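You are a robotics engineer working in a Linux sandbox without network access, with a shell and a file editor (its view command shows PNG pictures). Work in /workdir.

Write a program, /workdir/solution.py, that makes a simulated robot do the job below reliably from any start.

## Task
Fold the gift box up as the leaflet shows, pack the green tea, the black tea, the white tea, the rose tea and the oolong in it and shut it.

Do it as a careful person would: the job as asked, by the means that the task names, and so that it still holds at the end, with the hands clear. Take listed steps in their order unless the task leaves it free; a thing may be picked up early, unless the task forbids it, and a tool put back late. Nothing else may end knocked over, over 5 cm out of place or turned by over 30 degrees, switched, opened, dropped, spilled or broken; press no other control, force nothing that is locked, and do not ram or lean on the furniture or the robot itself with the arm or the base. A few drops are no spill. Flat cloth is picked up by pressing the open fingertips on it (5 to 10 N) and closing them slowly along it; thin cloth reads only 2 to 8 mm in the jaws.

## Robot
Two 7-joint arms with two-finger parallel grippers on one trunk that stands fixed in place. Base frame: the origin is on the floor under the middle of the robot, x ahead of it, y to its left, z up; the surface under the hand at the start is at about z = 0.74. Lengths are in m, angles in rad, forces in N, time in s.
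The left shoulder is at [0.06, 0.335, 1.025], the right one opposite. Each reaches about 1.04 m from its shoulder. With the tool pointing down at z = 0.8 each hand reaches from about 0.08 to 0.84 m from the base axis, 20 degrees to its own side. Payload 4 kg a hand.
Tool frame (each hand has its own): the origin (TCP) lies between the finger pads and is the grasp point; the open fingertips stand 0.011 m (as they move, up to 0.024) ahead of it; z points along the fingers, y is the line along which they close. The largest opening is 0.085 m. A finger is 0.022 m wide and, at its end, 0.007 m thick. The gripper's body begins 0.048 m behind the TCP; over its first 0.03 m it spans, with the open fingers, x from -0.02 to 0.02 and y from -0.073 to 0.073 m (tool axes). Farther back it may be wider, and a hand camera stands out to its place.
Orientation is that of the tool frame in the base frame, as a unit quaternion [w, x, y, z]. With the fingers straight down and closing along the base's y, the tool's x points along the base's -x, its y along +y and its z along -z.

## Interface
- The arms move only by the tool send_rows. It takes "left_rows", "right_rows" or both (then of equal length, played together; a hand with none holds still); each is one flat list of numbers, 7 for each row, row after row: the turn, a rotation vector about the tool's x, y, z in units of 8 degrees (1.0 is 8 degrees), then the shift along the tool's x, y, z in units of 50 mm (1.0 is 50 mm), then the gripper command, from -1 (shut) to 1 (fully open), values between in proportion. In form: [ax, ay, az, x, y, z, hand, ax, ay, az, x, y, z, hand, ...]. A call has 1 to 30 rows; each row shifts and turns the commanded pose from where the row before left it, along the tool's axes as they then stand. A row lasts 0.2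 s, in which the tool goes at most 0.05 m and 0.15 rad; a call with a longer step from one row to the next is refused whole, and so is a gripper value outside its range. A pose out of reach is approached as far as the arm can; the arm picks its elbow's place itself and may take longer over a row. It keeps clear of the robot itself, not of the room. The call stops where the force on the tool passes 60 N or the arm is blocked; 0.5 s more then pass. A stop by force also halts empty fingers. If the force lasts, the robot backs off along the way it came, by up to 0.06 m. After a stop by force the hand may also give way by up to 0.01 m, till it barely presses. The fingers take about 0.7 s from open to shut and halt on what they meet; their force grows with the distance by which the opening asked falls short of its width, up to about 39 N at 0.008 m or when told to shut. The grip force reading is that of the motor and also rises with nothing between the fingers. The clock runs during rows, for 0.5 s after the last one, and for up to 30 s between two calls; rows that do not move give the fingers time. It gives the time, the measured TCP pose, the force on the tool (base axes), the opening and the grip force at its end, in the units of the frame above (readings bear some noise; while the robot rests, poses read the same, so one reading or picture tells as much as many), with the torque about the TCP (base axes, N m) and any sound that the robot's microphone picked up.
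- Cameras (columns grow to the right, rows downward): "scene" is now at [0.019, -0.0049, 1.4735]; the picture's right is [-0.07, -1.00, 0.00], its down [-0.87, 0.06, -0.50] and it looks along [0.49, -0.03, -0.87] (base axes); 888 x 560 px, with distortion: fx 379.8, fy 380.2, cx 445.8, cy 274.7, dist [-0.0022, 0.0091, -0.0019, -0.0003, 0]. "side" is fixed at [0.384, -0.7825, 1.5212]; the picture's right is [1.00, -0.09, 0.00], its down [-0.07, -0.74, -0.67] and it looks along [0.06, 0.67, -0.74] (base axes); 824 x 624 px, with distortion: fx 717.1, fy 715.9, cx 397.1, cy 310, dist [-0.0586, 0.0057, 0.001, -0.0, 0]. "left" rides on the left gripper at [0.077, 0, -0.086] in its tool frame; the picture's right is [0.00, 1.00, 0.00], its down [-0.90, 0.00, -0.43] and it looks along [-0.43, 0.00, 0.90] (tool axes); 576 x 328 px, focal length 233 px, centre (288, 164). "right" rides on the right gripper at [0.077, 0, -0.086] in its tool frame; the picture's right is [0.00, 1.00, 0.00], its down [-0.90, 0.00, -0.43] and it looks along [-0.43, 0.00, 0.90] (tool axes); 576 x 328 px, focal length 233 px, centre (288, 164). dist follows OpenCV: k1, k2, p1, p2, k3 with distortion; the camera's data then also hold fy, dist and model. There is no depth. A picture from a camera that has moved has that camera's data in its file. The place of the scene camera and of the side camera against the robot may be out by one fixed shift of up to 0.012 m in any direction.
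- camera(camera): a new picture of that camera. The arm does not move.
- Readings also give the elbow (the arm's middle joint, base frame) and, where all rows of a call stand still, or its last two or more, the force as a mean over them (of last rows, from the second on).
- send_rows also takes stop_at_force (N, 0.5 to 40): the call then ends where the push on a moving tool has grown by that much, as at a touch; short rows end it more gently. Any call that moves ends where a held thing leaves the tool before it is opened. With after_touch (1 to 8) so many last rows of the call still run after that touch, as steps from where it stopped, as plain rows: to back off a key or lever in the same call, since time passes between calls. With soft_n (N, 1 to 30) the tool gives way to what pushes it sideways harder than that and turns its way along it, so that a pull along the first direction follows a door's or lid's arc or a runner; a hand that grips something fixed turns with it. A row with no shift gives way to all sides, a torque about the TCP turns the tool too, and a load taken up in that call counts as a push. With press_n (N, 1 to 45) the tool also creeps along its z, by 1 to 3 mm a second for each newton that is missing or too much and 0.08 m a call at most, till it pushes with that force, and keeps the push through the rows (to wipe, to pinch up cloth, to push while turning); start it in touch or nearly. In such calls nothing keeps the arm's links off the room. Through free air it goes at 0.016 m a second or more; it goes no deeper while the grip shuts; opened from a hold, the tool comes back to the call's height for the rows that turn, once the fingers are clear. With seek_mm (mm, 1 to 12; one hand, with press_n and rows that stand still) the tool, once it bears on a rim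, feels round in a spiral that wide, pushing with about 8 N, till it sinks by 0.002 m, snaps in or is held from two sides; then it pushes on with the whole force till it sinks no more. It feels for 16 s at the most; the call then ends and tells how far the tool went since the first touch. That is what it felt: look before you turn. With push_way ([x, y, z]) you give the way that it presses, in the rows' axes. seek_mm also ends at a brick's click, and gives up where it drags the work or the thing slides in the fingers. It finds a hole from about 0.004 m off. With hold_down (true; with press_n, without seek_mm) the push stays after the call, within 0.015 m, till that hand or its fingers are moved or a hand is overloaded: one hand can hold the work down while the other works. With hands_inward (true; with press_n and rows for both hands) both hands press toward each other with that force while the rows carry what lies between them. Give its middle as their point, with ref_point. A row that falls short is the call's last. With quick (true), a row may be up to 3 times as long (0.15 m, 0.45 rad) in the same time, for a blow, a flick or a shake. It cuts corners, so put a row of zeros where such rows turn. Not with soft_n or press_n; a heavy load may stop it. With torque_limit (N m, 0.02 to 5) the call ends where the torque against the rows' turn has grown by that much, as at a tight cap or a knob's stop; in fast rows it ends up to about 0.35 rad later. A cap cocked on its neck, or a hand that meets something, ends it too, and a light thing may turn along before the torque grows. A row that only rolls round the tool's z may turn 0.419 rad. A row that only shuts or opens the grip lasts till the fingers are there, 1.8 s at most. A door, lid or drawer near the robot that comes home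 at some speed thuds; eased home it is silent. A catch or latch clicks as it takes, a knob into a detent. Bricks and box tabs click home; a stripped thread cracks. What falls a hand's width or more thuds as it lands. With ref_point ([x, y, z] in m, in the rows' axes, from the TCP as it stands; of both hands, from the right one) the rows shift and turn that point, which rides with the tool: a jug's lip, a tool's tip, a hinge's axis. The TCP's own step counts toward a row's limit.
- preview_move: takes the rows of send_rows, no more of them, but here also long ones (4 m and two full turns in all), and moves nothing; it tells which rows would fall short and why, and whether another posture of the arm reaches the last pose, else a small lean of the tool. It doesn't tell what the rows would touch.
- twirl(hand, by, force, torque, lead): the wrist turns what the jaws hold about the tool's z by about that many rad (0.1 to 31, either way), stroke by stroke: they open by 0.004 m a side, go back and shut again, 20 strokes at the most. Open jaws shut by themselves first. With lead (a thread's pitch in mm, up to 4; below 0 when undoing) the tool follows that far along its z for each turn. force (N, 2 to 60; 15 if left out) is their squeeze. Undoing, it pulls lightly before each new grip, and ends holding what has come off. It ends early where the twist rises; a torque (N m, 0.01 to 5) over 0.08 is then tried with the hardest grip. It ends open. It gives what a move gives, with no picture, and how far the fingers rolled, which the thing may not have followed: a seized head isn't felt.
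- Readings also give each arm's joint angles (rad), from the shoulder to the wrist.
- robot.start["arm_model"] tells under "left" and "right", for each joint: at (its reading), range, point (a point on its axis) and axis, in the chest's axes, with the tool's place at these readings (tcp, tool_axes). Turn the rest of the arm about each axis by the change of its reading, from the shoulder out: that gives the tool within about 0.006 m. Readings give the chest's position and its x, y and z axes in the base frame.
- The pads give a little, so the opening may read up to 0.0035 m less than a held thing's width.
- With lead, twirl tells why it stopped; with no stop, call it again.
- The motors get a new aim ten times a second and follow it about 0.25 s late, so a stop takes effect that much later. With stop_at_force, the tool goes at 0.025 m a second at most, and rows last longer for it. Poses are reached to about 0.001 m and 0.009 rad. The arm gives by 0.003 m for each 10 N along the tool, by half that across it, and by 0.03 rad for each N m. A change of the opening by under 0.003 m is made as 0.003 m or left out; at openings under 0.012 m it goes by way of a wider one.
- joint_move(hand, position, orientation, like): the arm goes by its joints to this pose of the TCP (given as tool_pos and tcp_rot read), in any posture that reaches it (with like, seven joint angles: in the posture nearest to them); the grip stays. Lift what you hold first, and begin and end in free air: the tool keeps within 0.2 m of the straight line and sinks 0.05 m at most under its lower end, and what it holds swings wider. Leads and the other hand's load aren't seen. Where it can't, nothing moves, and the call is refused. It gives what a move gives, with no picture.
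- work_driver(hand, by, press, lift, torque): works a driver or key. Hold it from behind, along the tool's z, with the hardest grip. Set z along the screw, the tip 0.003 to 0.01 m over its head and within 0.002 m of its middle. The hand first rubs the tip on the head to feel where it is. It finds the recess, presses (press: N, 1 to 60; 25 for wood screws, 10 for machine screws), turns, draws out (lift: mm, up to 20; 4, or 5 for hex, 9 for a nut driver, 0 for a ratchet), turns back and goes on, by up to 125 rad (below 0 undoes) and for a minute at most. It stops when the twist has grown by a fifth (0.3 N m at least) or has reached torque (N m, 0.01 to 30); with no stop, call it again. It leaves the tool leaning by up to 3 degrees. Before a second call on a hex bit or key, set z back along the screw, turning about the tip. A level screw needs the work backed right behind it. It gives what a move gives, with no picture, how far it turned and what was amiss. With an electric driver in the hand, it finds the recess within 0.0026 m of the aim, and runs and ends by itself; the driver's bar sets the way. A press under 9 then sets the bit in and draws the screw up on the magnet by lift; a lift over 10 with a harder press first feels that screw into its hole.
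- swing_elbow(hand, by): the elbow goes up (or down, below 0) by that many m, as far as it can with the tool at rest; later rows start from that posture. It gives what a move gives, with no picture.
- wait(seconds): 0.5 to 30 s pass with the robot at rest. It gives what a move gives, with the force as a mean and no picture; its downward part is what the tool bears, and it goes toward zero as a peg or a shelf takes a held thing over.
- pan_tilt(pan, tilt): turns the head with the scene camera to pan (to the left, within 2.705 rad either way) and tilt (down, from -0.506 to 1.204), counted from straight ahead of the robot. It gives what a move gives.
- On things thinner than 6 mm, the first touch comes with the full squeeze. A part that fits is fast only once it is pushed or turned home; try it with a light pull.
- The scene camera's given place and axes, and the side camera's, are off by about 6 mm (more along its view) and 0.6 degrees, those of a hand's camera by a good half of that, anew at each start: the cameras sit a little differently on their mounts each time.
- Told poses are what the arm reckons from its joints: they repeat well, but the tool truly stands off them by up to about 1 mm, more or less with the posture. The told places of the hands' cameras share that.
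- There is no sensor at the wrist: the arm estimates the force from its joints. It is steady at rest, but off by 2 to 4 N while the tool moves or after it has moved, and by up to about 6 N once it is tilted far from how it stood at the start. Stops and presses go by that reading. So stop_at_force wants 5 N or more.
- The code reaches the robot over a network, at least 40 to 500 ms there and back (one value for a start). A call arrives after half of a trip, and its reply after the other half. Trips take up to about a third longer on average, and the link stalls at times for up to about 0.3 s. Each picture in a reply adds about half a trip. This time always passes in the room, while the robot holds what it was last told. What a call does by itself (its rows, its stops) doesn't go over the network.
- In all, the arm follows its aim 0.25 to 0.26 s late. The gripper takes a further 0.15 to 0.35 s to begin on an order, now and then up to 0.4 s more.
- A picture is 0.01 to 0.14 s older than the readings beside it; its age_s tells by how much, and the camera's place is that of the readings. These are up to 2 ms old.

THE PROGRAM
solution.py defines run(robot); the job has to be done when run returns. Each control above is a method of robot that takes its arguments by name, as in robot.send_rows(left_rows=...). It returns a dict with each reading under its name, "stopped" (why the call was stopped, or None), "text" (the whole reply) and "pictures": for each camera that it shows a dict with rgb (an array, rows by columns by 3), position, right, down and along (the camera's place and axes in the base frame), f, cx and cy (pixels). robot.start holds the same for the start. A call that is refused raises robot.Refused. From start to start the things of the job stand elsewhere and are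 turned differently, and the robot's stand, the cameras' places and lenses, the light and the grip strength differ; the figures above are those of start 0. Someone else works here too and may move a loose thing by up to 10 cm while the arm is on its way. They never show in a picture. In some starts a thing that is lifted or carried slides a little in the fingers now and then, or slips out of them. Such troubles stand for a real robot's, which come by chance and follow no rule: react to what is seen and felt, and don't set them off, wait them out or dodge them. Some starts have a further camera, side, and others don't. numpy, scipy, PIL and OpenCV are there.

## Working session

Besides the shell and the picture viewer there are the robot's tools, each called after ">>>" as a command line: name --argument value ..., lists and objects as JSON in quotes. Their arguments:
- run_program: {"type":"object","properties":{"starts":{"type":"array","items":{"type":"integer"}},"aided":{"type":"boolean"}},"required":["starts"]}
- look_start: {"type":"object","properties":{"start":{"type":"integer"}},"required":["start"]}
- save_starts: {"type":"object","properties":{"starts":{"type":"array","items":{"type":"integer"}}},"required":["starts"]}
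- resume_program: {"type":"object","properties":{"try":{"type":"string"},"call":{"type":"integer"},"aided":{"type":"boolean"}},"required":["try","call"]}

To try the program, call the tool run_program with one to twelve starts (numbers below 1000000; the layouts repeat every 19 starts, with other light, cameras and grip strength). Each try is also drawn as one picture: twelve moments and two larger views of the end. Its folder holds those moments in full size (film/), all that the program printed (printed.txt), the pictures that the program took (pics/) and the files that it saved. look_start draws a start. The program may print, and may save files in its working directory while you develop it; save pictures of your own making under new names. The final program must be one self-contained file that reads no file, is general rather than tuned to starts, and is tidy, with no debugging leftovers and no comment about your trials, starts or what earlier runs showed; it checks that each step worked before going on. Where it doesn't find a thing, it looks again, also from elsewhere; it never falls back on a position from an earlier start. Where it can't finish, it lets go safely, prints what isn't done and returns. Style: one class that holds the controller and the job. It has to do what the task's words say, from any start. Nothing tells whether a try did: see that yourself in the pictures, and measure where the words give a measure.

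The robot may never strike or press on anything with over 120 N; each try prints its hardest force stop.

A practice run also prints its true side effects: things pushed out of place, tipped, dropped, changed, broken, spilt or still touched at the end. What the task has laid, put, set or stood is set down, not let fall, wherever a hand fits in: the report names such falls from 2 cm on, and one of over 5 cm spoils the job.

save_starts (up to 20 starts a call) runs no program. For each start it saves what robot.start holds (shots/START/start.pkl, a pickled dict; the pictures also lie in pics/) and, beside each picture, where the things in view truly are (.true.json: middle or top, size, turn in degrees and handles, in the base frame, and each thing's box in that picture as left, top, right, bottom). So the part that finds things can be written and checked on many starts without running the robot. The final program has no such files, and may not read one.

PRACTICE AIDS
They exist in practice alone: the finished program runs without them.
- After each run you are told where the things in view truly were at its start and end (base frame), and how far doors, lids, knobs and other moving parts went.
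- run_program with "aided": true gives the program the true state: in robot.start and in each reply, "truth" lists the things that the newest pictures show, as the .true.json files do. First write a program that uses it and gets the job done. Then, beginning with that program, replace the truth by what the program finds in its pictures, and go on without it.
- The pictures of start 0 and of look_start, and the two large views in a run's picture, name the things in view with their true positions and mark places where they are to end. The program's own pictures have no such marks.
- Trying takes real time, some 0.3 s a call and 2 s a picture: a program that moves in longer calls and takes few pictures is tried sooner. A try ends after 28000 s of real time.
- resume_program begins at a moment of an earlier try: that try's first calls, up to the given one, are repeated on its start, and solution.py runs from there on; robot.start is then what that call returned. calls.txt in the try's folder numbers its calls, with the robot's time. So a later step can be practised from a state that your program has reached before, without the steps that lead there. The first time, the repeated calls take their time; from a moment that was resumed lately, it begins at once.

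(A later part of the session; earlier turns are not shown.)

```bash
cd /workdir; ls runs/083_start33 runs/083_start33/film; grep -v "JOINTS\|park\|view_from_above\|back_off" runs/083_start33/log.txt | cut -c1-220 | head -150
```

```text
runs/083_start33:
calls.txt
data.pkl
film
film.png
log.txt
pics
printed.txt
solution.py

runs/083_start33/film:
00_474s.png
01_545s.png
02_607s.png
03_711s.png
04_797s.png
05_870s.png
06_899s.png
07_949s.png
08_998s.png
09_1026s.png
10_1061s.png
11_1113s.png
1 477s move_tea |l [65,212,131] F[1,0,0] w64 g0 j[-0.4,0.3,0.9,1.2] lw=91 ls=89 lbe=91 E=6 D=42 rw=88 F=60 rs=89 B=89  
2 479s move_tea |l [64,212,76] F[0,0,0] w64 g0 j[-0.4,0.3,0.8,1.2] C=90  
SIGHT green tea [ -0.2  -1.2 359. ]
4 481s move_tea |l [66,211,30] F[0,1,-1] w64 g0 j[-0.3,0.3,0.7,1.1] A=89  
SIGHT green tea [ -0.5  -0.8 359. ]
6 483s move_tea |l [66,211,12] F[0,1,-1] w64 g0 j[-0.3,0.4,0.6,1.1]   
7 486s move_tea |l [67,211,8] F[-1,2,2] w44 g21 j[-0.3,0.4,0.6,1.0]   
8 488s move_tea |l [3,100,59] F[0,0,0] w44 g20 j[-0.3,0.2,0.7,0.7] green[3,101,59]y-90 rbe=92  
9 490s move_tea |l [3,100,60] F[0,0,0] w50 g0 j[-0.3,0.2,0.8,0.7] green[7,114,22]y109  
LOOK 15 496s q0.82 [418.7 -55.4  -0.3] err[ 0.7  0.6 -0.3] A=87 B=90 C=90 D=42 E=5 F=60 ls=87 lfe=92 lbe=89 lw=90 rs=89 rfe=92 rbe=91 rw=87 !green tea
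SEARCH green tea [  6.8 109.5] 80 on edge 0.87
23 518s move_tea |l [8,110,159] F[0,0,0] w64 g0 j[-0.4,0.2,1.0,0.9]   
24 519s move_tea |l [7,110,104] F[-1,1,-1] w64 g0 j[-0.4,0.3,0.9,0.8]   
SIGHT green tea [  0.   -1.2 151. ]
26 520s move_tea |l [6,113,58] F[0,0,-1] w64 g0 j[-0.4,0.3,0.7,0.8]   
SIGHT green tea [  0.   -1.7 153. ]
28 522s move_tea |l [7,116,38] F[-1,0,0] w64 g0 j[-0.3,0.3,0.7,0.8]   
29 524s move_tea |l [7,116,35] F[-1,0,0] w44 g21 j[-0.3,0.3,0.7,0.8]   
30 526s move_tea |l [3,220,58] F[0,0,-2] w44 g21 j[-0.4,0.3,0.6,1.0] green[2,216,46]y-23  
31 528s move_tea |l [3,220,34] F[1,0,-1] w44 g20 j[-0.9,0.1,0.5,1.6] green[1,209,25]y81  
32 531s move_tea |l [3,221,105] F[0,-1,-2] w51 g0 j[-1.0,0.0,0.6,1.6]   
LOOK 37 533s q0.87 [418.7 -55.7  -0.2] A=88 B=90 C=90 D=42 E=5 F=60 ls=87 lfe=92 lbe=89 lw=91 rs=89 rfe=92 rbe=91 rw=87
SEARCH green tea [  3.2 227. ] 80 face down 0.9
51 569s move_tea |l [4,228,131] F[0,0,-1] w64 g0 j[-0.6,0.4,0.9,1.0]   
52 570s move_tea |l [3,227,76] F[0,-1,-1] w64 g0 j[-0.5,0.4,0.7,0.9]   
54 572s move_tea |l [3,228,30] F[0,0,-1] w64 g0 j[-0.5,0.5,0.6,0.8]   
56 573s move_tea |l [4,226,11] F[0,0,0] w64 g0 j[-0.4,0.5,0.5,0.8]   
57 575s move_tea |l [4,226,7] F[0,0,0] w45 g25 j[-0.4,0.5,0.5,0.8] green[3,229,9]y82  
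58 579s move_tea |l [4,1,59] F[0,1,0] w44 g22 j[-0.4,0.4,0.9,0.5] green[4,3,59]y90  
59 580s move_tea |l [3,1,12] F[-1,1,2] w44 g23 j[-0.4,0.4,0.8,0.4] green[3,3,12]y90  
60 583s move_tea |l [3,1,80] F[0,1,-1] w51 g0 j[-0.4,0.4,1.0,0.5]   
LOOK 65 586s q0.86 [418.6 -55.6  -0.2] err[ 0.6  0.4 -0.2] A=88 B=90 C=90 D=42 E=5 F=60 ls=87 lfe=92 lbe=89 lw=91 rs=89 rfe=92 rbe=91 rw=87 !green tea
SEARCH green tea [3.5 4.8] 0 face down 1.26
LOOK 76 607s q0.84 [418.7 -55.7  -0.2] err[ 0.7  0.3 -0.2] A=88 B=90 C=90 D=42 E=5 F=60 ls=87 lfe=92 lbe=89 lw=91 rs=89 rfe=92 rbe=92 rw=87
77 612s move_tea |l [191,295,130] F[-1,1,-1] w64 g0 j[-0.8,0.6,1.2,1.5]   
78 613s move_tea |l [191,294,75] F[0,0,-1] w64 g0 j[-0.7,0.6,1.1,1.5]   
SIGHT black tea [ -0.2  -0.2 180. ]
80 614s move_tea |l [195,293,30] F[0,-1,0] w64 g0 j[-0.7,0.7,1.0,1.4]   
SIGHT black tea [ -0.5  -0.8 180. ]
82 616s move_tea |l [194,292,11] F[-1,0,1] w64 g0 j[-0.7,0.7,1.0,1.4]   
83 618s move_tea |l [194,293,7] F[-1,0,1] w44 g21 j[-0.7,0.7,1.0,1.4]   
84 622s move_tea |l [36,85,59] F[0,2,-1] w44 g21 j[-0.6,0.5,0.9,0.5] black[35,85,55]y90  
85 624s move_tea |l [35,85,59] F[0,1,0] w50 g0 j[-0.6,0.5,0.9,0.5] black[35,77,25]y6  
LOOK 91 631s q0.80 [418.7 -55.8  -0.2] err[ 0.7  0.2 -0.2] A=88 B=90 C=90 D=42 E=5 F=60 ls=87 lfe=92 lbe=89 lw=91 rs=89 rfe=92 rbe=92 rw=87 !black tea
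SEARCH black tea [35.4 77.7] 90 on edge 1.0
99 652s move_tea |l [37,79,157] F[0,1,0] w54 g0 j[-0.6,0.5,1.4,0.5]   
100 653s move_tea |l [37,78,102] F[-1,0,0] w54 g0 j[-0.5,0.5,1.2,0.4]   
SIGHT black tea [  0.4   0.7 264. ]
102 655s move_tea |l [37,78,56] F[0,0,0] w54 g0 j[-0.5,0.6,1.1,0.4]   
SIGHT black tea [ -0.3   0.7 264. ]
104 656s move_tea |l [36,72,40] F[0,0,0] w54 g0 j[-0.5,0.6,1.1,0.4]   
105 658s move_tea |l [36,73,38] F[0,0,0] w44 g21 j[-0.5,0.6,1.1,0.4]   
106 660s move_tea |l [34,221,85] F[0,0,-1] w44 g21 j[-0.5,0.6,1.0,0.6] black[33,225,72]y95  
107 662s move_tea |l [35,221,36] F[0,0,4] w44 g21 j[-0.8,0.4,0.5,1.0] black[34,217,23]y90  
108 665s move_tea |l [34,222,106] F[2,-1,-1] w51 g0 j[-1.0,0.3,0.6,1.1] black[34,234,8]y90  
LOOK 113 668s q0.86 [419.  -55.8  -0.3] err[ 1.   0.2 -0.3] A=87 B=90 C=90 D=42 E=5 F=60 ls=87 lfe=92 lbe=89 lw=91 rs=89 rfe=92 rbe=92 rw=87
114 672s move_tea |l [36,234,131] F[0,0,-1] w64 g0 j[-0.8,0.5,1.0,0.7]   
115 673s move_tea |l [35,234,75] F[0,0,0] w64 g0 j[-0.7,0.6,0.8,0.6]   
SIGHT black tea [ -0.2  -0.8 180. ]
117 675s move_tea |l [34,233,30] F[0,0,0] w64 g0 j[-0.6,0.7,0.7,0.6]   
SIGHT black tea [  0.   -0.2 180. ]
119 676s move_tea |l [34,233,11] F[0,0,0] w64 g0 j[-0.6,0.7,0.7,0.6]   
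120 678s move_tea |l [34,234,7] F[0,0,0] w44 g21 j[-0.6,0.7,0.7,0.6]   
121 681s move_tea |l [36,53,58] F[0,0,-2] w44 g21 j[-0.7,0.6,1.0,0.4] black[36,54,59]y90  
122 682s move_tea |l [36,53,10] F[0,1,0] w44 g21 j[-0.6,0.6,0.9,0.4] black[36,54,12]y90  
123 685s move_tea |l [36,54,79] F[0,0,-1] w51 g0 j[-0.7,0.6,1.0,0.4] lbe=89  
LOOK 128 688s q0.86 [419.1 -55.6  -0.3] err[ 1.1  0.4 -0.3] A=88 B=90 C=90 D=42 E=5 F=60 ls=87 lfe=92 lbe=89 lw=91 rs=89 rfe=92 rbe=92 rw=87
129 692s move_tea |l [29,336,131] F[0,-1,0] w64 g0 j[-1.1,0.7,1.0,1.0]   
130 694s move_tea |l [28,336,77] F[1,-1,-1] w64 g0 j[-1.0,0.8,0.9,1.0]   
SIGHT white tea [ -1.   -0.5 270. ]
132 696s move_tea |l [27,334,30] F[0,0,0] w64 g0 j[-0.9,0.9,0.8,0.9]   
SIGHT white tea [ -1.5  -1.5 270. ]
134 697s move_tea |l [26,332,11] F[0,0,1] w64 g0 j[-0.8,1.0,0.7,0.8]   
135 699s move_tea |l [27,332,7] F[-1,0,1] w44 g21 j[-0.8,1.0,0.7,0.8]   
136 702s move_tea |l [-29,82,59] F[-1,0,-1] w44 g21 j[-0.8,0.7,0.9,0.2] white[-30,84,60]y-1  
137 704s move_tea |l [-28,82,61] F[-1,0,0] w50 g0 j[-0.8,0.7,0.9,0.2] white[-29,74,25]y0  
LOOK 143 711s q0.82 [419.1 -55.6  -0.4] err[ 1.1  0.4 -0.4] A=87 B=90 C=90 D=42 E=5 F=60 ls=87 lfe=92 lbe=89 lw=91 rs=89 rfe=92 rbe=92 rw=87 !white tea !rose tea[ 39. 363. -19.]
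SEARCH white tea [-28.4  74.5] 90 on edge 1.26
151 733s move_tea |l [-27,76,159] F[0,0,0] w64 g0 j[-0.9,0.5,1.1,0.3]   
152 734s move_tea |l [-27,75,104] F[0,0,0] w64 g0 j[-0.8,0.6,1.0,0.3]   
SIGHT white tea [  0.2   0.1 270. ]
154 735s move_tea |l [-27,75,58] F[1,1,-1] w64 g0 j[-0.8,0.7,0.9,0.2]   
SIGHT white tea [ -0.3   0.1 270. ]
156 738s move_tea |l [-28,70,42] F[1,0,0] w64 g0 j[-0.7,0.7,0.8,0.2]   
157 740s move_tea |l [-28,70,38] F[0,0,0] w44 g21 j[-0.7,0.7,0.8,0.2]   
158 742s move_tea |l [-26,220,87] F[0,0,0] w44 g21 j[-0.9,0.6,0.8,0.5] white[-27,225,73]y0  
159 744s move_tea |l [-26,220,36] F[1,-1,6] w44 g20 j[-1.0,0.7,0.3,0.9] white[-27,216,23]y0  
160 747s move_tea |l [-27,221,106] F[1,-1,-1] w51 g0 j[-1.3,0.6,0.5,0.9] white[-27,233,8]y0  
LOOK 165 750s q0.83 [419.  -55.9  -0.3] err[ 1.   0.1 -0.3] A=87 B=90 C=90 D=42 E=5 F=60 ls=87 lfe=92 lbe=88 lw=92 rs=89 rfe=92 rbe=92 rw=87
166 754s move_tea |l [-24,236,131] F[0,0,0] w64 g0 j[-1.1,0.6,1.0,0.5]   
167 756s move_tea |l [-24,236,77] F[0,0,0] w64 g0 j[-0.9,0.8,0.8,0.4]   
SIGHT white tea [  0.  -1. 272.]
169 757s move_tea |l [-26,233,31] F[0,0,1] w64 g0 j[-0.8,0.9,0.7,0.3]   
SIGHT white tea [  1.  -2. 270.]
171 759s move_tea |l [-26,232,11] F[1,0,1] w64 g0 j[-0.8,0.9,0.7,0.2]   
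172 761s move_tea |l [-25,232,8] F[0,1,1] w44 g21 j[-0.8,0.9,0.7,0.2]   
173 763s move_tea |l [-28,53,59] F[0,1,-1] w44 g21 j[-0.9,0.8,1.0,0.1] white[-28,55,59]y0  
174 765s move_tea |l [-28,53,11] F[0,-1,0] w44 g21 j[-0.8,0.8,0.8,0.1] white[-28,55,12]y0  
175 767s move_tea |l [-28,53,80] F[0,0,-1] w51 g0 j[-0.9,0.7,1.0,0.2]   
LOOK 180 770s q0.79 [419.1 -55.8  -0.4] err[ 1.1  0.2 -0.4] A=87 B=90 C=90 D=42 E=5 F=60 ls=87 lfe=92 lbe=88 lw=92 rs=89 rfe=92 rbe=92 rw=88
181 774s move_tea |r [-10,-304,130] F[0,-1,-1] w64 g0 j[-1.0,0.6,0.9,1.0]   
182 776s move_tea |r [-10,-304,75] F[-1,-1,0] w64 g0 j[-0.9,0.7,0.8,0.9]   
SIGHT rose tea [0.8 1.2 0. ]
184 777s move_tea |r [-7,-305,29] F[0,-1,0] w64 g0 j[-0.8,0.9,0.7,0.9]   
SIGHT rose tea [0.5 2.  0. ]
186 778s move_tea |r [-8,-304,10] F[0,-1,-1] w64 g0 j[-0.8,1.0,0.6,0.8]   
187 781s move_tea |r [-8,-304,6] F[0,-1,-1] w44 g20 j[-0.8,1.0,0.6,0.8]   
188 783s move_tea |r [35,-103,58] F[-1,-1,-1] w44 g21 j[-0.8,0.7,0.8,0.5] rose[35,-106,60]y89  
189 785s move_tea |r [34,-103,59] F[-1,-1,0] w50 g0 j[-0.8,0.7,0.8,0.5]   
LOOK 195 792s q0.84 [419.  -55.8  -0.3] A=87 B=90 C=90 D=42 E=5 F=60 ls=87 lfe=92 lbe=88 lw=92 rs=89 rfe=92 rbe=92 rw=87
SEARCH rose tea [  32.4 -135.6] 80 on edge 0.86
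203 815s move_tea |r [32,-135,158] F[0,0,0] w64 g0 j[-0.9,0.5,1.0,0.6]   
204 816s move_tea |r [32,-135,102] F[0,-1,0] w64 g0 j[-0.8,0.6,0.9,0.5]   
206 818s move_tea |r [38,-135,56] F[0,-1,0] w64 g0 j[-0.6,0.5,0.7,-0.1]   
208 820s move_tea |r [51,-143,37] F[0,-1,0] w64 g0 j[-0.5,0.5,0.7,-0.2]   
209 822s move_tea |r [51,-143,33] F[-1,-1,0] w40 g0 j[-0.5,0.5,0.7,-0.1]   
LOOK 216 830s q0.85 [419.2 -55.7  -0.2] A=87 B=90 C=90 D=42 E=5 F=61 ls=87 lfe=92 lbe=88 lw=92 rs=89 rfe=92 rbe=92 rw=87
SEARCH rose tea [  32.2 -135.6] 90 on edge 0.88
224 850s move_tea |r [32,-136,157] F[1,-1,0] w64 g0 j[-0.9,0.5,1.0,0.7]   
225 851s move_tea |r [31,-135,102] F[0,0,0] w64 g0 j[-0.9,0.6,0.9,0.6]   
227 853s move_tea |r [34,-134,58] F[0,-1,0] w64 g0 j[-0.9,0.9,0.9,1.1]   
229 855s move_tea |r [23,-137,38] F[0,0,0] w64 g0 j[-0.9,0.9,0.8,1.1]   
230 858s move_tea |r [24,-137,33] F[1,-1,0] w40 g0 j[-0.9,0.9,0.8,1.1]   
LOOK 237 865s q0.83 [419.  -56.   -0.2] A=87 B=90 C=90 D=42 E=5 F=60 ls=87 lfe=92 lbe=88 lw=92 rs=89 rfe=92 rbe=92 rw=87
SEARCH rose tea [-0.1 22. ] 30 face up 0.67
257 916s move_tea |l [1,22,133] F[1,1,0] w64 g0 j[-1.1,0.8,1.2,1.2]   
258 917s move_tea |l [1,22,78] F[1,-1,0] w64 g0 j[-1.0,0.8,1.1,1.2]   
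LOOK 264 922s q0.83 [419.  -55.8  -0.3] A=87 B=90 C=90 D=42 E=5 F=60 ls=86 lfe=92 lbe=88 lw=92 rs=89 rfe=92 rbe=92 rw=87
SEARCH rose tea [-0.1 24. ] 30 face up 0.67
284 972s move_tea |l [1,25,133] F[0,0,-1] w64 g0 j[-0.5,0.4,1.1,-0.0]   
285 973s move_tea |l [1,26,78] F[1,0,0] w64 g0 j[-0.5,0.4,0.9,-0.1]   
LOOK 291 978s q0.83 [419.1 -55.7  -0.3] A=87 B=90 C=90 D=42 E=5 F=60 ls=87 lfe=92 lbe=88 lw=91 rs=89 rfe=92 rbe=92 rw=87
SEARCH rose tea [5.9 1.7] 75 face up 0.64
LOOK 314 1026s q0.82 [419.2 -55.7  -0.3] A=87 B=90 C=90 D=42 E=5 F=60 ls=87 lfe=92 lbe=88 lw=91 rs=89 rfe=92 rbe=92 rw=87
315 1030s move_tea |r [71,-289,130] F[0,-2,0] w64 g0 j[-0.8,0.5,1.0,1.1]   
316 1032s move_tea |r [71,-289,74] F[0,-1,0] w64 g0 j[-0.7,0.6,0.8,1.1]   
318 1033s move_tea |r [74,-287,29] F[0,0,0] w64 g0 j[-0.6,0.7,0.7,0.9]   
320 1035s move_tea |r [74,-287,9] F[0,-1,0] w64 g0 j[-0.6,0.7,0.7,0.9]   
321 1037s move_tea |r [74,-287,5] F[0,-1,0] w44 g20 j[-0.6,0.7,0.7,0.9]   
322 1040s move_tea |r [36,-79,58] F[0,-1,-1] w44 g21 j[-0.7,0.6,0.8,0.6]   
323 1042s move_tea |r [36,-80,59] F[0,-1,-1] w50 g0 j[-0.7,0.6,0.8,0.6]   
LOOK 329 1048s q0.83 [419.1 -55.5  -0.3] A=88 B=90 C=90 D=42 E=5 F=60 ls=87 lfe=92 lbe=88 lw=91 rs=89 rfe=92 rbe=92 rw=87
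SEARCH oolong [ 35.4 -41.9] 0 face down 1.19
LOOK 340 1071s q0.81 [419.  -55.8  -0.3] A=87 B=90 C=90 D=42 E=5 F=60 ls=87 lfe=92 lbe=88 lw=92 rs=89 rfe=92 rbe=92 rw=87
341 1074s shut_lid |r [202,-204,192] F[0,0,-2] w66 g0 j[-0.8,0.6,1.4,1.1]   
342 1079s shut_lid |l [-102,8,80] F[1,0,-1] w0 g35 j[0.3,-0.3,-0.4,2.2] |r [201,-15,192] F[0,-1,0] w66 g0 j[-0.7,0.6,1.5,0.8]   
345 1080s shut_lid |l [-92,8,20] F[1,-2,-2] w0 g35 j[0.2,-0.2,-0.6,2.1] |r [201,-15,122] F[0,-1,0] w66 g0 j[-0.7,0.6,1.3,0.8]   
346 1082s shut_lid |r [66,-15,175] F[1,0,-1] w66 g0 j[-0.8,0.5,1.2,0.6]   
347 1084s shut_lid |r [-27,-15,151] F[2,-1,-1] w66 g1 j[-0.8,0.5,1.0,0.4]   
348 1085s shut_lid |r [-60,-15,111] F[1,-1,0] w58 g0 j[-0.8,0.5,0.9,0.3]   
```

```bash
cd /workdir; cat v/tea.py; cat v/job.py
```

```text
    # ------------------------------------------------------------------ teas

    def in_box_frame(self, tea, pose=None):
        """(u, v) of a tea's pose, seen from the box or from another pose."""
        return seen_from(self.pose if pose is None else pose, (*tea[:2], TABLE))[:2]

    def in_the_way(self, tea, path, margin=0):
        """Whether a tea lies where the blank and the hands beside it pass on a path."""
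        places = [self.in_box_frame(tea, pose) for pose in path]
        return any(-220 - margin < u < 360 + margin and abs(v) < 195 + margin for u, v in places)

    def is_packed(self, name):
        if name not in self.teas:
            return False
        tea = self.teas[name]
        return (np.linalg.norm(self.in_box_frame(tea) - SLOTS, axis=1).min() < 12
                and abs(wrapped(tea.yaw - self.pose[2], 90)) < 20 and tea.lie != "on edge")

    def reaches(self, hand, waypoint):
        wrist = waypoint[0] - WRIST * waypoint[1][:, 2]
        return REACH[0] < np.linalg.norm(wrist - SHOULDER[hand]) < REACH[1]

    def on_tea(self, frame, tilt, lift, opening, rows=1):
        """Waypoint with the jaws round a tea that is lifted so far off the table; the frame's yaw
        is the azimuth of the hand's camera."""
        place, rot, _, _ = self.at((0, 0, 7 + lift), hand_down(0, tilt), TEA_WIDTH, frame=frame)
        return place, rot, opening, rows

    def choose_grip(self, hand, name):
        """(frame, tilt, opening) of the grip on a tea that leaves the hand the most room."""
        x, y, yaw, lie, _ = self.teas[name]
        high = LIES[lie][0] - TEA_HEIGHT
        things = [self.rim_points(self.state())[0]]
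        things += [placed(tea, TEA_RIM) for other, tea in self.teas.items() if other != name]
        things = np.vstack(things)
        grips = []
        for quarter in range(-1, 3):
            azimuth = 180 + 90 * SIGN[hand] * (1 + quarter) + wrapped(yaw, 90)
            if SIGN[hand] * (azimuth - 180) < -10 or (lie == "on edge" and abs(wrapped(azimuth - yaw, 180)) > 45):
                continue
            for tilt in (0, 12, -12, 22, -22):
                frame = (x, y, azimuth)
                if not all(self.reaches(hand, self.on_tea(frame, tilt, high + lift, 0)) for lift in (0, 70)):
                    continue
                place, rot, _, _ = self.on_tea(frame, tilt, high, 0)
                side, gap, ahead = ((things - place) @ rot).T
                height = finger_length(TEA_WIDTH) - ahead
                for opening in (64, 54):
                    room = np.max([
                        side - np.interp(height, (38, 45, 100, 105), (11, 14, 20, 99)),
                        -side - np.interp(height, (38, 45, 100, 105), (11, 14, 20, 56)),
                        abs(gap) - np.interp(height, (0, 35, 42), (opening / 2 + 8, opening / 2 + 13, 75)),
                        -4 * height], axis=0).min()
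                    score = min(room, 10) - abs(quarter) - abs(tilt) / 8 - (64 - opening) / 4
                    grips.append((score, frame, tilt, opening))
        if not grips:
            raise RuntimeError(f"the {name} is out of reach")
        return max(grips, key=lambda grip: grip[0])[1:]

    def holds_tea(self, hand):
        return self.opening(hand) < TEA_WIDTH + 4 and self.reply[hand + "_grip_force"] > 8

    def move_tea(self, hand, name, route):
        """Pick a tea up and set it down flat; route gives its (frame, lift) on the way and at the
        end from the frame in which it is gripped."""
        frame, tilt, opening = self.choose_grip(hand, name)
        lie, grip, tip = self.teas[name].lie, TEA_WIDTH - 4, 0

        def jaws(frame, lift, opening, rows=1, tip=0):
            return self.on_tea(frame, tilt + tip, LIES[lie][0] - TEA_HEIGHT + lift, opening, rows)

        self.approach({hand: jaws(frame, 120, opening)})
        for lift in (65, 19):
            self.go(hand, jaws(frame, lift, opening, 2), step=25)
            frame = self.sight_tea(hand, name, frame)
        if lie == "on edge":    # grip it clear of the side that it has tumbled over, and tip it at the end
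            u, v = self.in_box_frame(frame)
            frame = (*placed(self.pose, (u, v + 5 * np.sign(v * (abs(v) - 91.5)), 0))[:2], frame[2])
            tip = 35 if tilt < 0 else -35
        floor = 2 * HALF * self.is_inside(frame)
        self.go(hand, jaws(frame, 19, opening), jaws(frame, floor, opening, 2))
        if self.measured(hand)[0][2] > self.aim[hand][0][2] + 5:
            raise RuntimeError(f"a finger has landed on something beside the {name}")
        self.go(hand, jaws(frame, floor, grip, 5))
        if not self.holds_tea(hand):
            self.empty.append(self.teas.pop(name)[:2])
            raise RuntimeError(f"the jaws have missed the {name}")
        *way, (goal, floor) = route(frame)
        self.carrying = True
        del self.teas[name]
        try:
            self.go(hand, *(jaws(spot, lift, grip) for spot, lift in way), step=30)
            self.go(hand, jaws(goal, floor + 6, grip, 1, tip), jaws(goal, floor - 0.3, grip, 2, tip), step=15)
        finally:
            self.dropped[name] = self.measured(hand)[0][:2]
            self.carrying = False
        self.go(hand, jaws(goal, floor, 51, 4, tip), jaws(goal, 70, 51, 1, tip), step=25)
        if lie == "face up":
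            del self.dropped[name]

    def is_inside(self, tea):
        u, v = self.in_box_frame(tea)
        return abs(u) < 80 and abs(v) < 90

    def set_aside(self, name, path):
        """Carry a tea to the nearest free place that is out of the way."""
        tea = self.teas[name]
        others = [other[:2] for key, other in self.teas.items() if key != name]
        spots = [np.array([x, y], float) for x in range(int(self.table_edge) + 70, 660, 15)
                 for y in range(-450, 451, 15)]
        hand = "left" if self.in_box_frame(tea)[1] > 0 else "right"
        spots = [spot for spot in spots if not self.in_the_way(spot, path, 20)
                 and self.in_box_frame(spot, path[-1])[1] * SIGN[hand] > 0
                 and dist(spot, SHOULDER[hand][:2]) > 310 and all(dist(spot, other) > 85 for other in others)]
        if not spots:
            raise RuntimeError(f"there is no free place for the {name}")
        spot = min(spots, key=lambda spot: dist(spot, tea[:2]))

        def route(frame):
            goal = (*spot, frame[2])
            lift = 51 if self.is_inside(frame) else 24
            return [(frame, lift), (goal, lift), (goal, 0)]

        self.move_tea(hand, name, route)
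        if tea.lie != "on edge":
            self.teas[name] = tea._replace(x=spot[0], y=spot[1])

    def pack_tea(self, name):
        """Carry a tea round to the box's side, low over its wall and down into a free slot."""
        if name not in self.teas:
            self.search_tea(name)
            if self.is_packed(name):
                return
        tea = self.teas[name]
        if tea.lie == "on edge":
            return self.set_aside(name, [self.pose])
        v = self.in_box_frame(tea)[1]
        hand = "left" if v > 0 else "right"
        others = [self.in_box_frame(other) for key, other in self.teas.items() if key != name]
        free = [slot for slot in SLOTS if all(np.abs(other - slot).max() > 46 for other in others)]
        if not free:
            raise RuntimeError(f"there is no free place in the box for the {name}")
        # The middle is filled first, so that no tea is carried over another.
        slot = max(free, key=lambda slot: (slot[1] == 0, slot[1] * SIGN[hand]))

        def spot(u, v):
            return (*placed(self.pose, (u, v, 0))[:2], self.pose[2] + 180 + 90 * SIGN[hand])

        def route(frame):
            if self.is_inside(frame):
                way = [(frame, 26), (spot(*slot), 26)]
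            else:
                lift = 24 if abs(v) > 150 else 51
                way = [(frame, lift), ((*spot(slot[0], 180 * SIGN[hand])[:2], frame[2]), lift),
                       (spot(slot[0], 180 * SIGN[hand]), lift), (spot(slot[0], 140 * SIGN[hand]), 51),
                       (spot(*slot), 51)]
            return way + [(spot(*slot), 2 * HALF)]

        self.move_tea(hand, name, route)

    # ------------------------------------------------------------------ placing the blank

    def slide_path(self):
        """Poses that lead the blank to its place without its reaching farther back than it has to."""
        corners = [(u, v, 0) for _, outline in PANELS.values() for u, v in outline]
        path = np.linspace(self.pose, self.place, 9)
        back = np.array([placed(pose, corners)[:, 0].max() for pose in path])
        path[:, 0] -= np.maximum(0, back - max(back[0], back[-1]))
        return path

    def slide_blank(self, path):
        """Hold the flat blank lightly by its edges between a pad of each hand, and slide it along
        the path as far as they reach."""
        def pad(hand, grip, pose, gap, z, rows=1):
            side = SIGN[hand]
            return self.at((grip[0], side * (grip[1] + gap), z), hand_down(0, 14, 90 * side), 30, rows,
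                           (0, -15 * side, 0), pose)

        def reach(grip):
            within = [all(self.reaches(hand, pad(hand, grip, pose, 9, z)) for hand in HANDS for z in (0, 50))
                      for pose in path]
            return (within + [False]).index(False)

        def both(stages, step):
            self.move({hand: [pad(hand, grip, *stage) for stage in stages] for hand in HANDS}, step)

        grip = max(EDGE_GRIPS, key=reach) if max(self.angle.values()) < 8 else WING_GRIP
        path = path[:reach(grip)]
        if len(path) < 2:
            raise RuntimeError("the blank is out of reach")
        self.begin({hand: pad(hand, grip, path[0], 9, 50) for hand in HANDS})
        both([(path[0], 9, 5), (path[0], 9, -1.5, 2), (path[0], -4, -1.5, 3)], 25)
        self.pose = path[-1].copy()
        both([(pose, -4, -1.5) for pose in path[1:]], 15)
        both([(path[-1], 8, -1.5, 3), (path[-1], 8, 50)], 25)

    # ------------------------------------------------------------------ the job

    def ear_is_in(self, name):
        return self.angle[name] > 84

    def is_in_place(self):
        return (np.abs(self.pose - self.place + (4, 0, 0)) < (12, 9, 5)).all()

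    def is_shut(self):
        return self.angle["back wall"] + self.angle["lid"] > 176

    def clear_way(self, path):
        """Set aside the teas that are in the way of the folding; tells whether there were any."""
        if self.angle["back wall"] > 30:
            return False
        for name in self.dropped.keys() - self.teas.keys():
            self.search_tea(name)
        names = [name for name, tea in self.teas.items() if self.in_the_way(tea, path)]
        for name in sorted(names, key=lambda name: -abs(self.in_box_frame(self.teas[name])[1])):
            self.set_aside(name, path)
            self.park()
        return bool(names)

    def put_in_place(self, attempt):
        path = self.slide_path()
        if self.clear_way(path):
            return
        if self.angle["front wall"] > 80:
            self.drag_tray()
        else:
            self.slide_blank(path)

    def step(self, what, done, act, expected, tries=3):
        """Repeat an action till a look shows its result, with the box in its place and no tea in
        the way; expected holds the angles that the action should give."""
        attempt = 0
        for _ in range(tries + 7):
            if done() or attempt == tries:
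                break
            folded = {}
            try:
                if not self.is_in_place():
                    self.put_in_place(attempt)
                elif not self.clear_way([self.pose]):
                    folded = expected
                    act(attempt)
            except LookupError as trouble:
                print(f"{what}: {trouble}")
                folded = {}
            except (RuntimeError, self.robot.Refused) as trouble:
                print(f"{what}: {trouble}")
                self.back_off()
            attempt += folded is expected
            self.look(folded)
        if not done():
            raise RuntimeError(f"could not {what}")

    def lay_out(self):
        """Find the things, and slide the blank to where both hands reach all its panels."""
        self.survey()
        self.place[0] = np.clip(self.table_edge + 162, 412, 460)
        self.step("slide the blank into place", self.is_in_place, self.put_in_place, {})
        self.calibrate()

    def fold_tray(self):
        angle = self.angle
        for hand in ("right", "left"):
            self.step(f"fold the {hand} side up", lambda: angle[hand + " side"] > 72,
                      lambda attempt: self.fold_side(hand, attempt),
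                      {hand + " side": 88, hand + " front ear": -20, hand + " back ear": -20})
        for hand in HANDS:
            ears = (hand + " front ear", hand + " back ear")
            self.step(f"fold the {hand} ears in", lambda: all(map(self.ear_is_in, ears)),
                      lambda attempt: self.fold_ears(hand, attempt), dict.fromkeys((hand + " side", *ears), 90))
        front = ("front wall", "wall top", "inner wall")
        self.step("bend the inner wall", lambda: angle["wall top"] + angle["inner wall"] > 45, self.crease_front,
                  dict(zip(front, (0, 25, 35))))
        self.step("roll the inner wall over", lambda: angle["front wall"] > 80, self.roll_front,
                  dict.fromkeys(front, 90))
        angle.update({"wall top": 90, "inner wall": 90})
        self.step("lock the front wall", lambda: self.locked, self.lock_front, {})

    def fold_lid(self):
        angle = self.angle
        for hand in ("right", "left"):
            self.step(f"fold the {hand} wing in", lambda: angle[hand + " wing"] > 80,
                      lambda attempt: self.fold_wing(hand, attempt), {hand + " wing": 87})
        self.place[0] = FLAP_X
        self.step("fold the flap in", lambda: angle["flap"] > 48, self.fold_flap, {"flap": 60}, 4)
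        self.step("raise the back wall", lambda: angle["back wall"] > 30, self.raise_back,
                  {"back wall": 41, "lid": 6, "flap": 60})
        self.place[0] = PACK_X
        self.step("press the front wall home", lambda: self.locked, self.press_front, {})

    def pack(self):
        for name in TEAS:
            self.step(f"pack the {name}", lambda: self.is_packed(name),
                      lambda attempt: self.pack_tea(name), {}, 8)

    def shut(self):
        self.step("shut the lid", self.is_shut, self.shut_lid, {"back wall": 88, "lid": 92, "flap": 90})

    def run(self):
        stages = {"laying the blank out": self.lay_out, "folding the tray": self.fold_tray,
                  "folding the lid": self.fold_lid, "packing the teas": self.pack, "shutting the box": self.shut}
        for index, stage in enumerate(stages.values()):
            try:
                stage()
            except (RuntimeError, self.robot.Refused) as trouble:
                print(f"Stopped: {trouble}. Not done: {', '.join(list(stages)[index:])}.")
                self.back_off()
                return
        print("The box is folded, packed and shut.")


def run(robot):
    GiftBoxJob(robot).run()
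```

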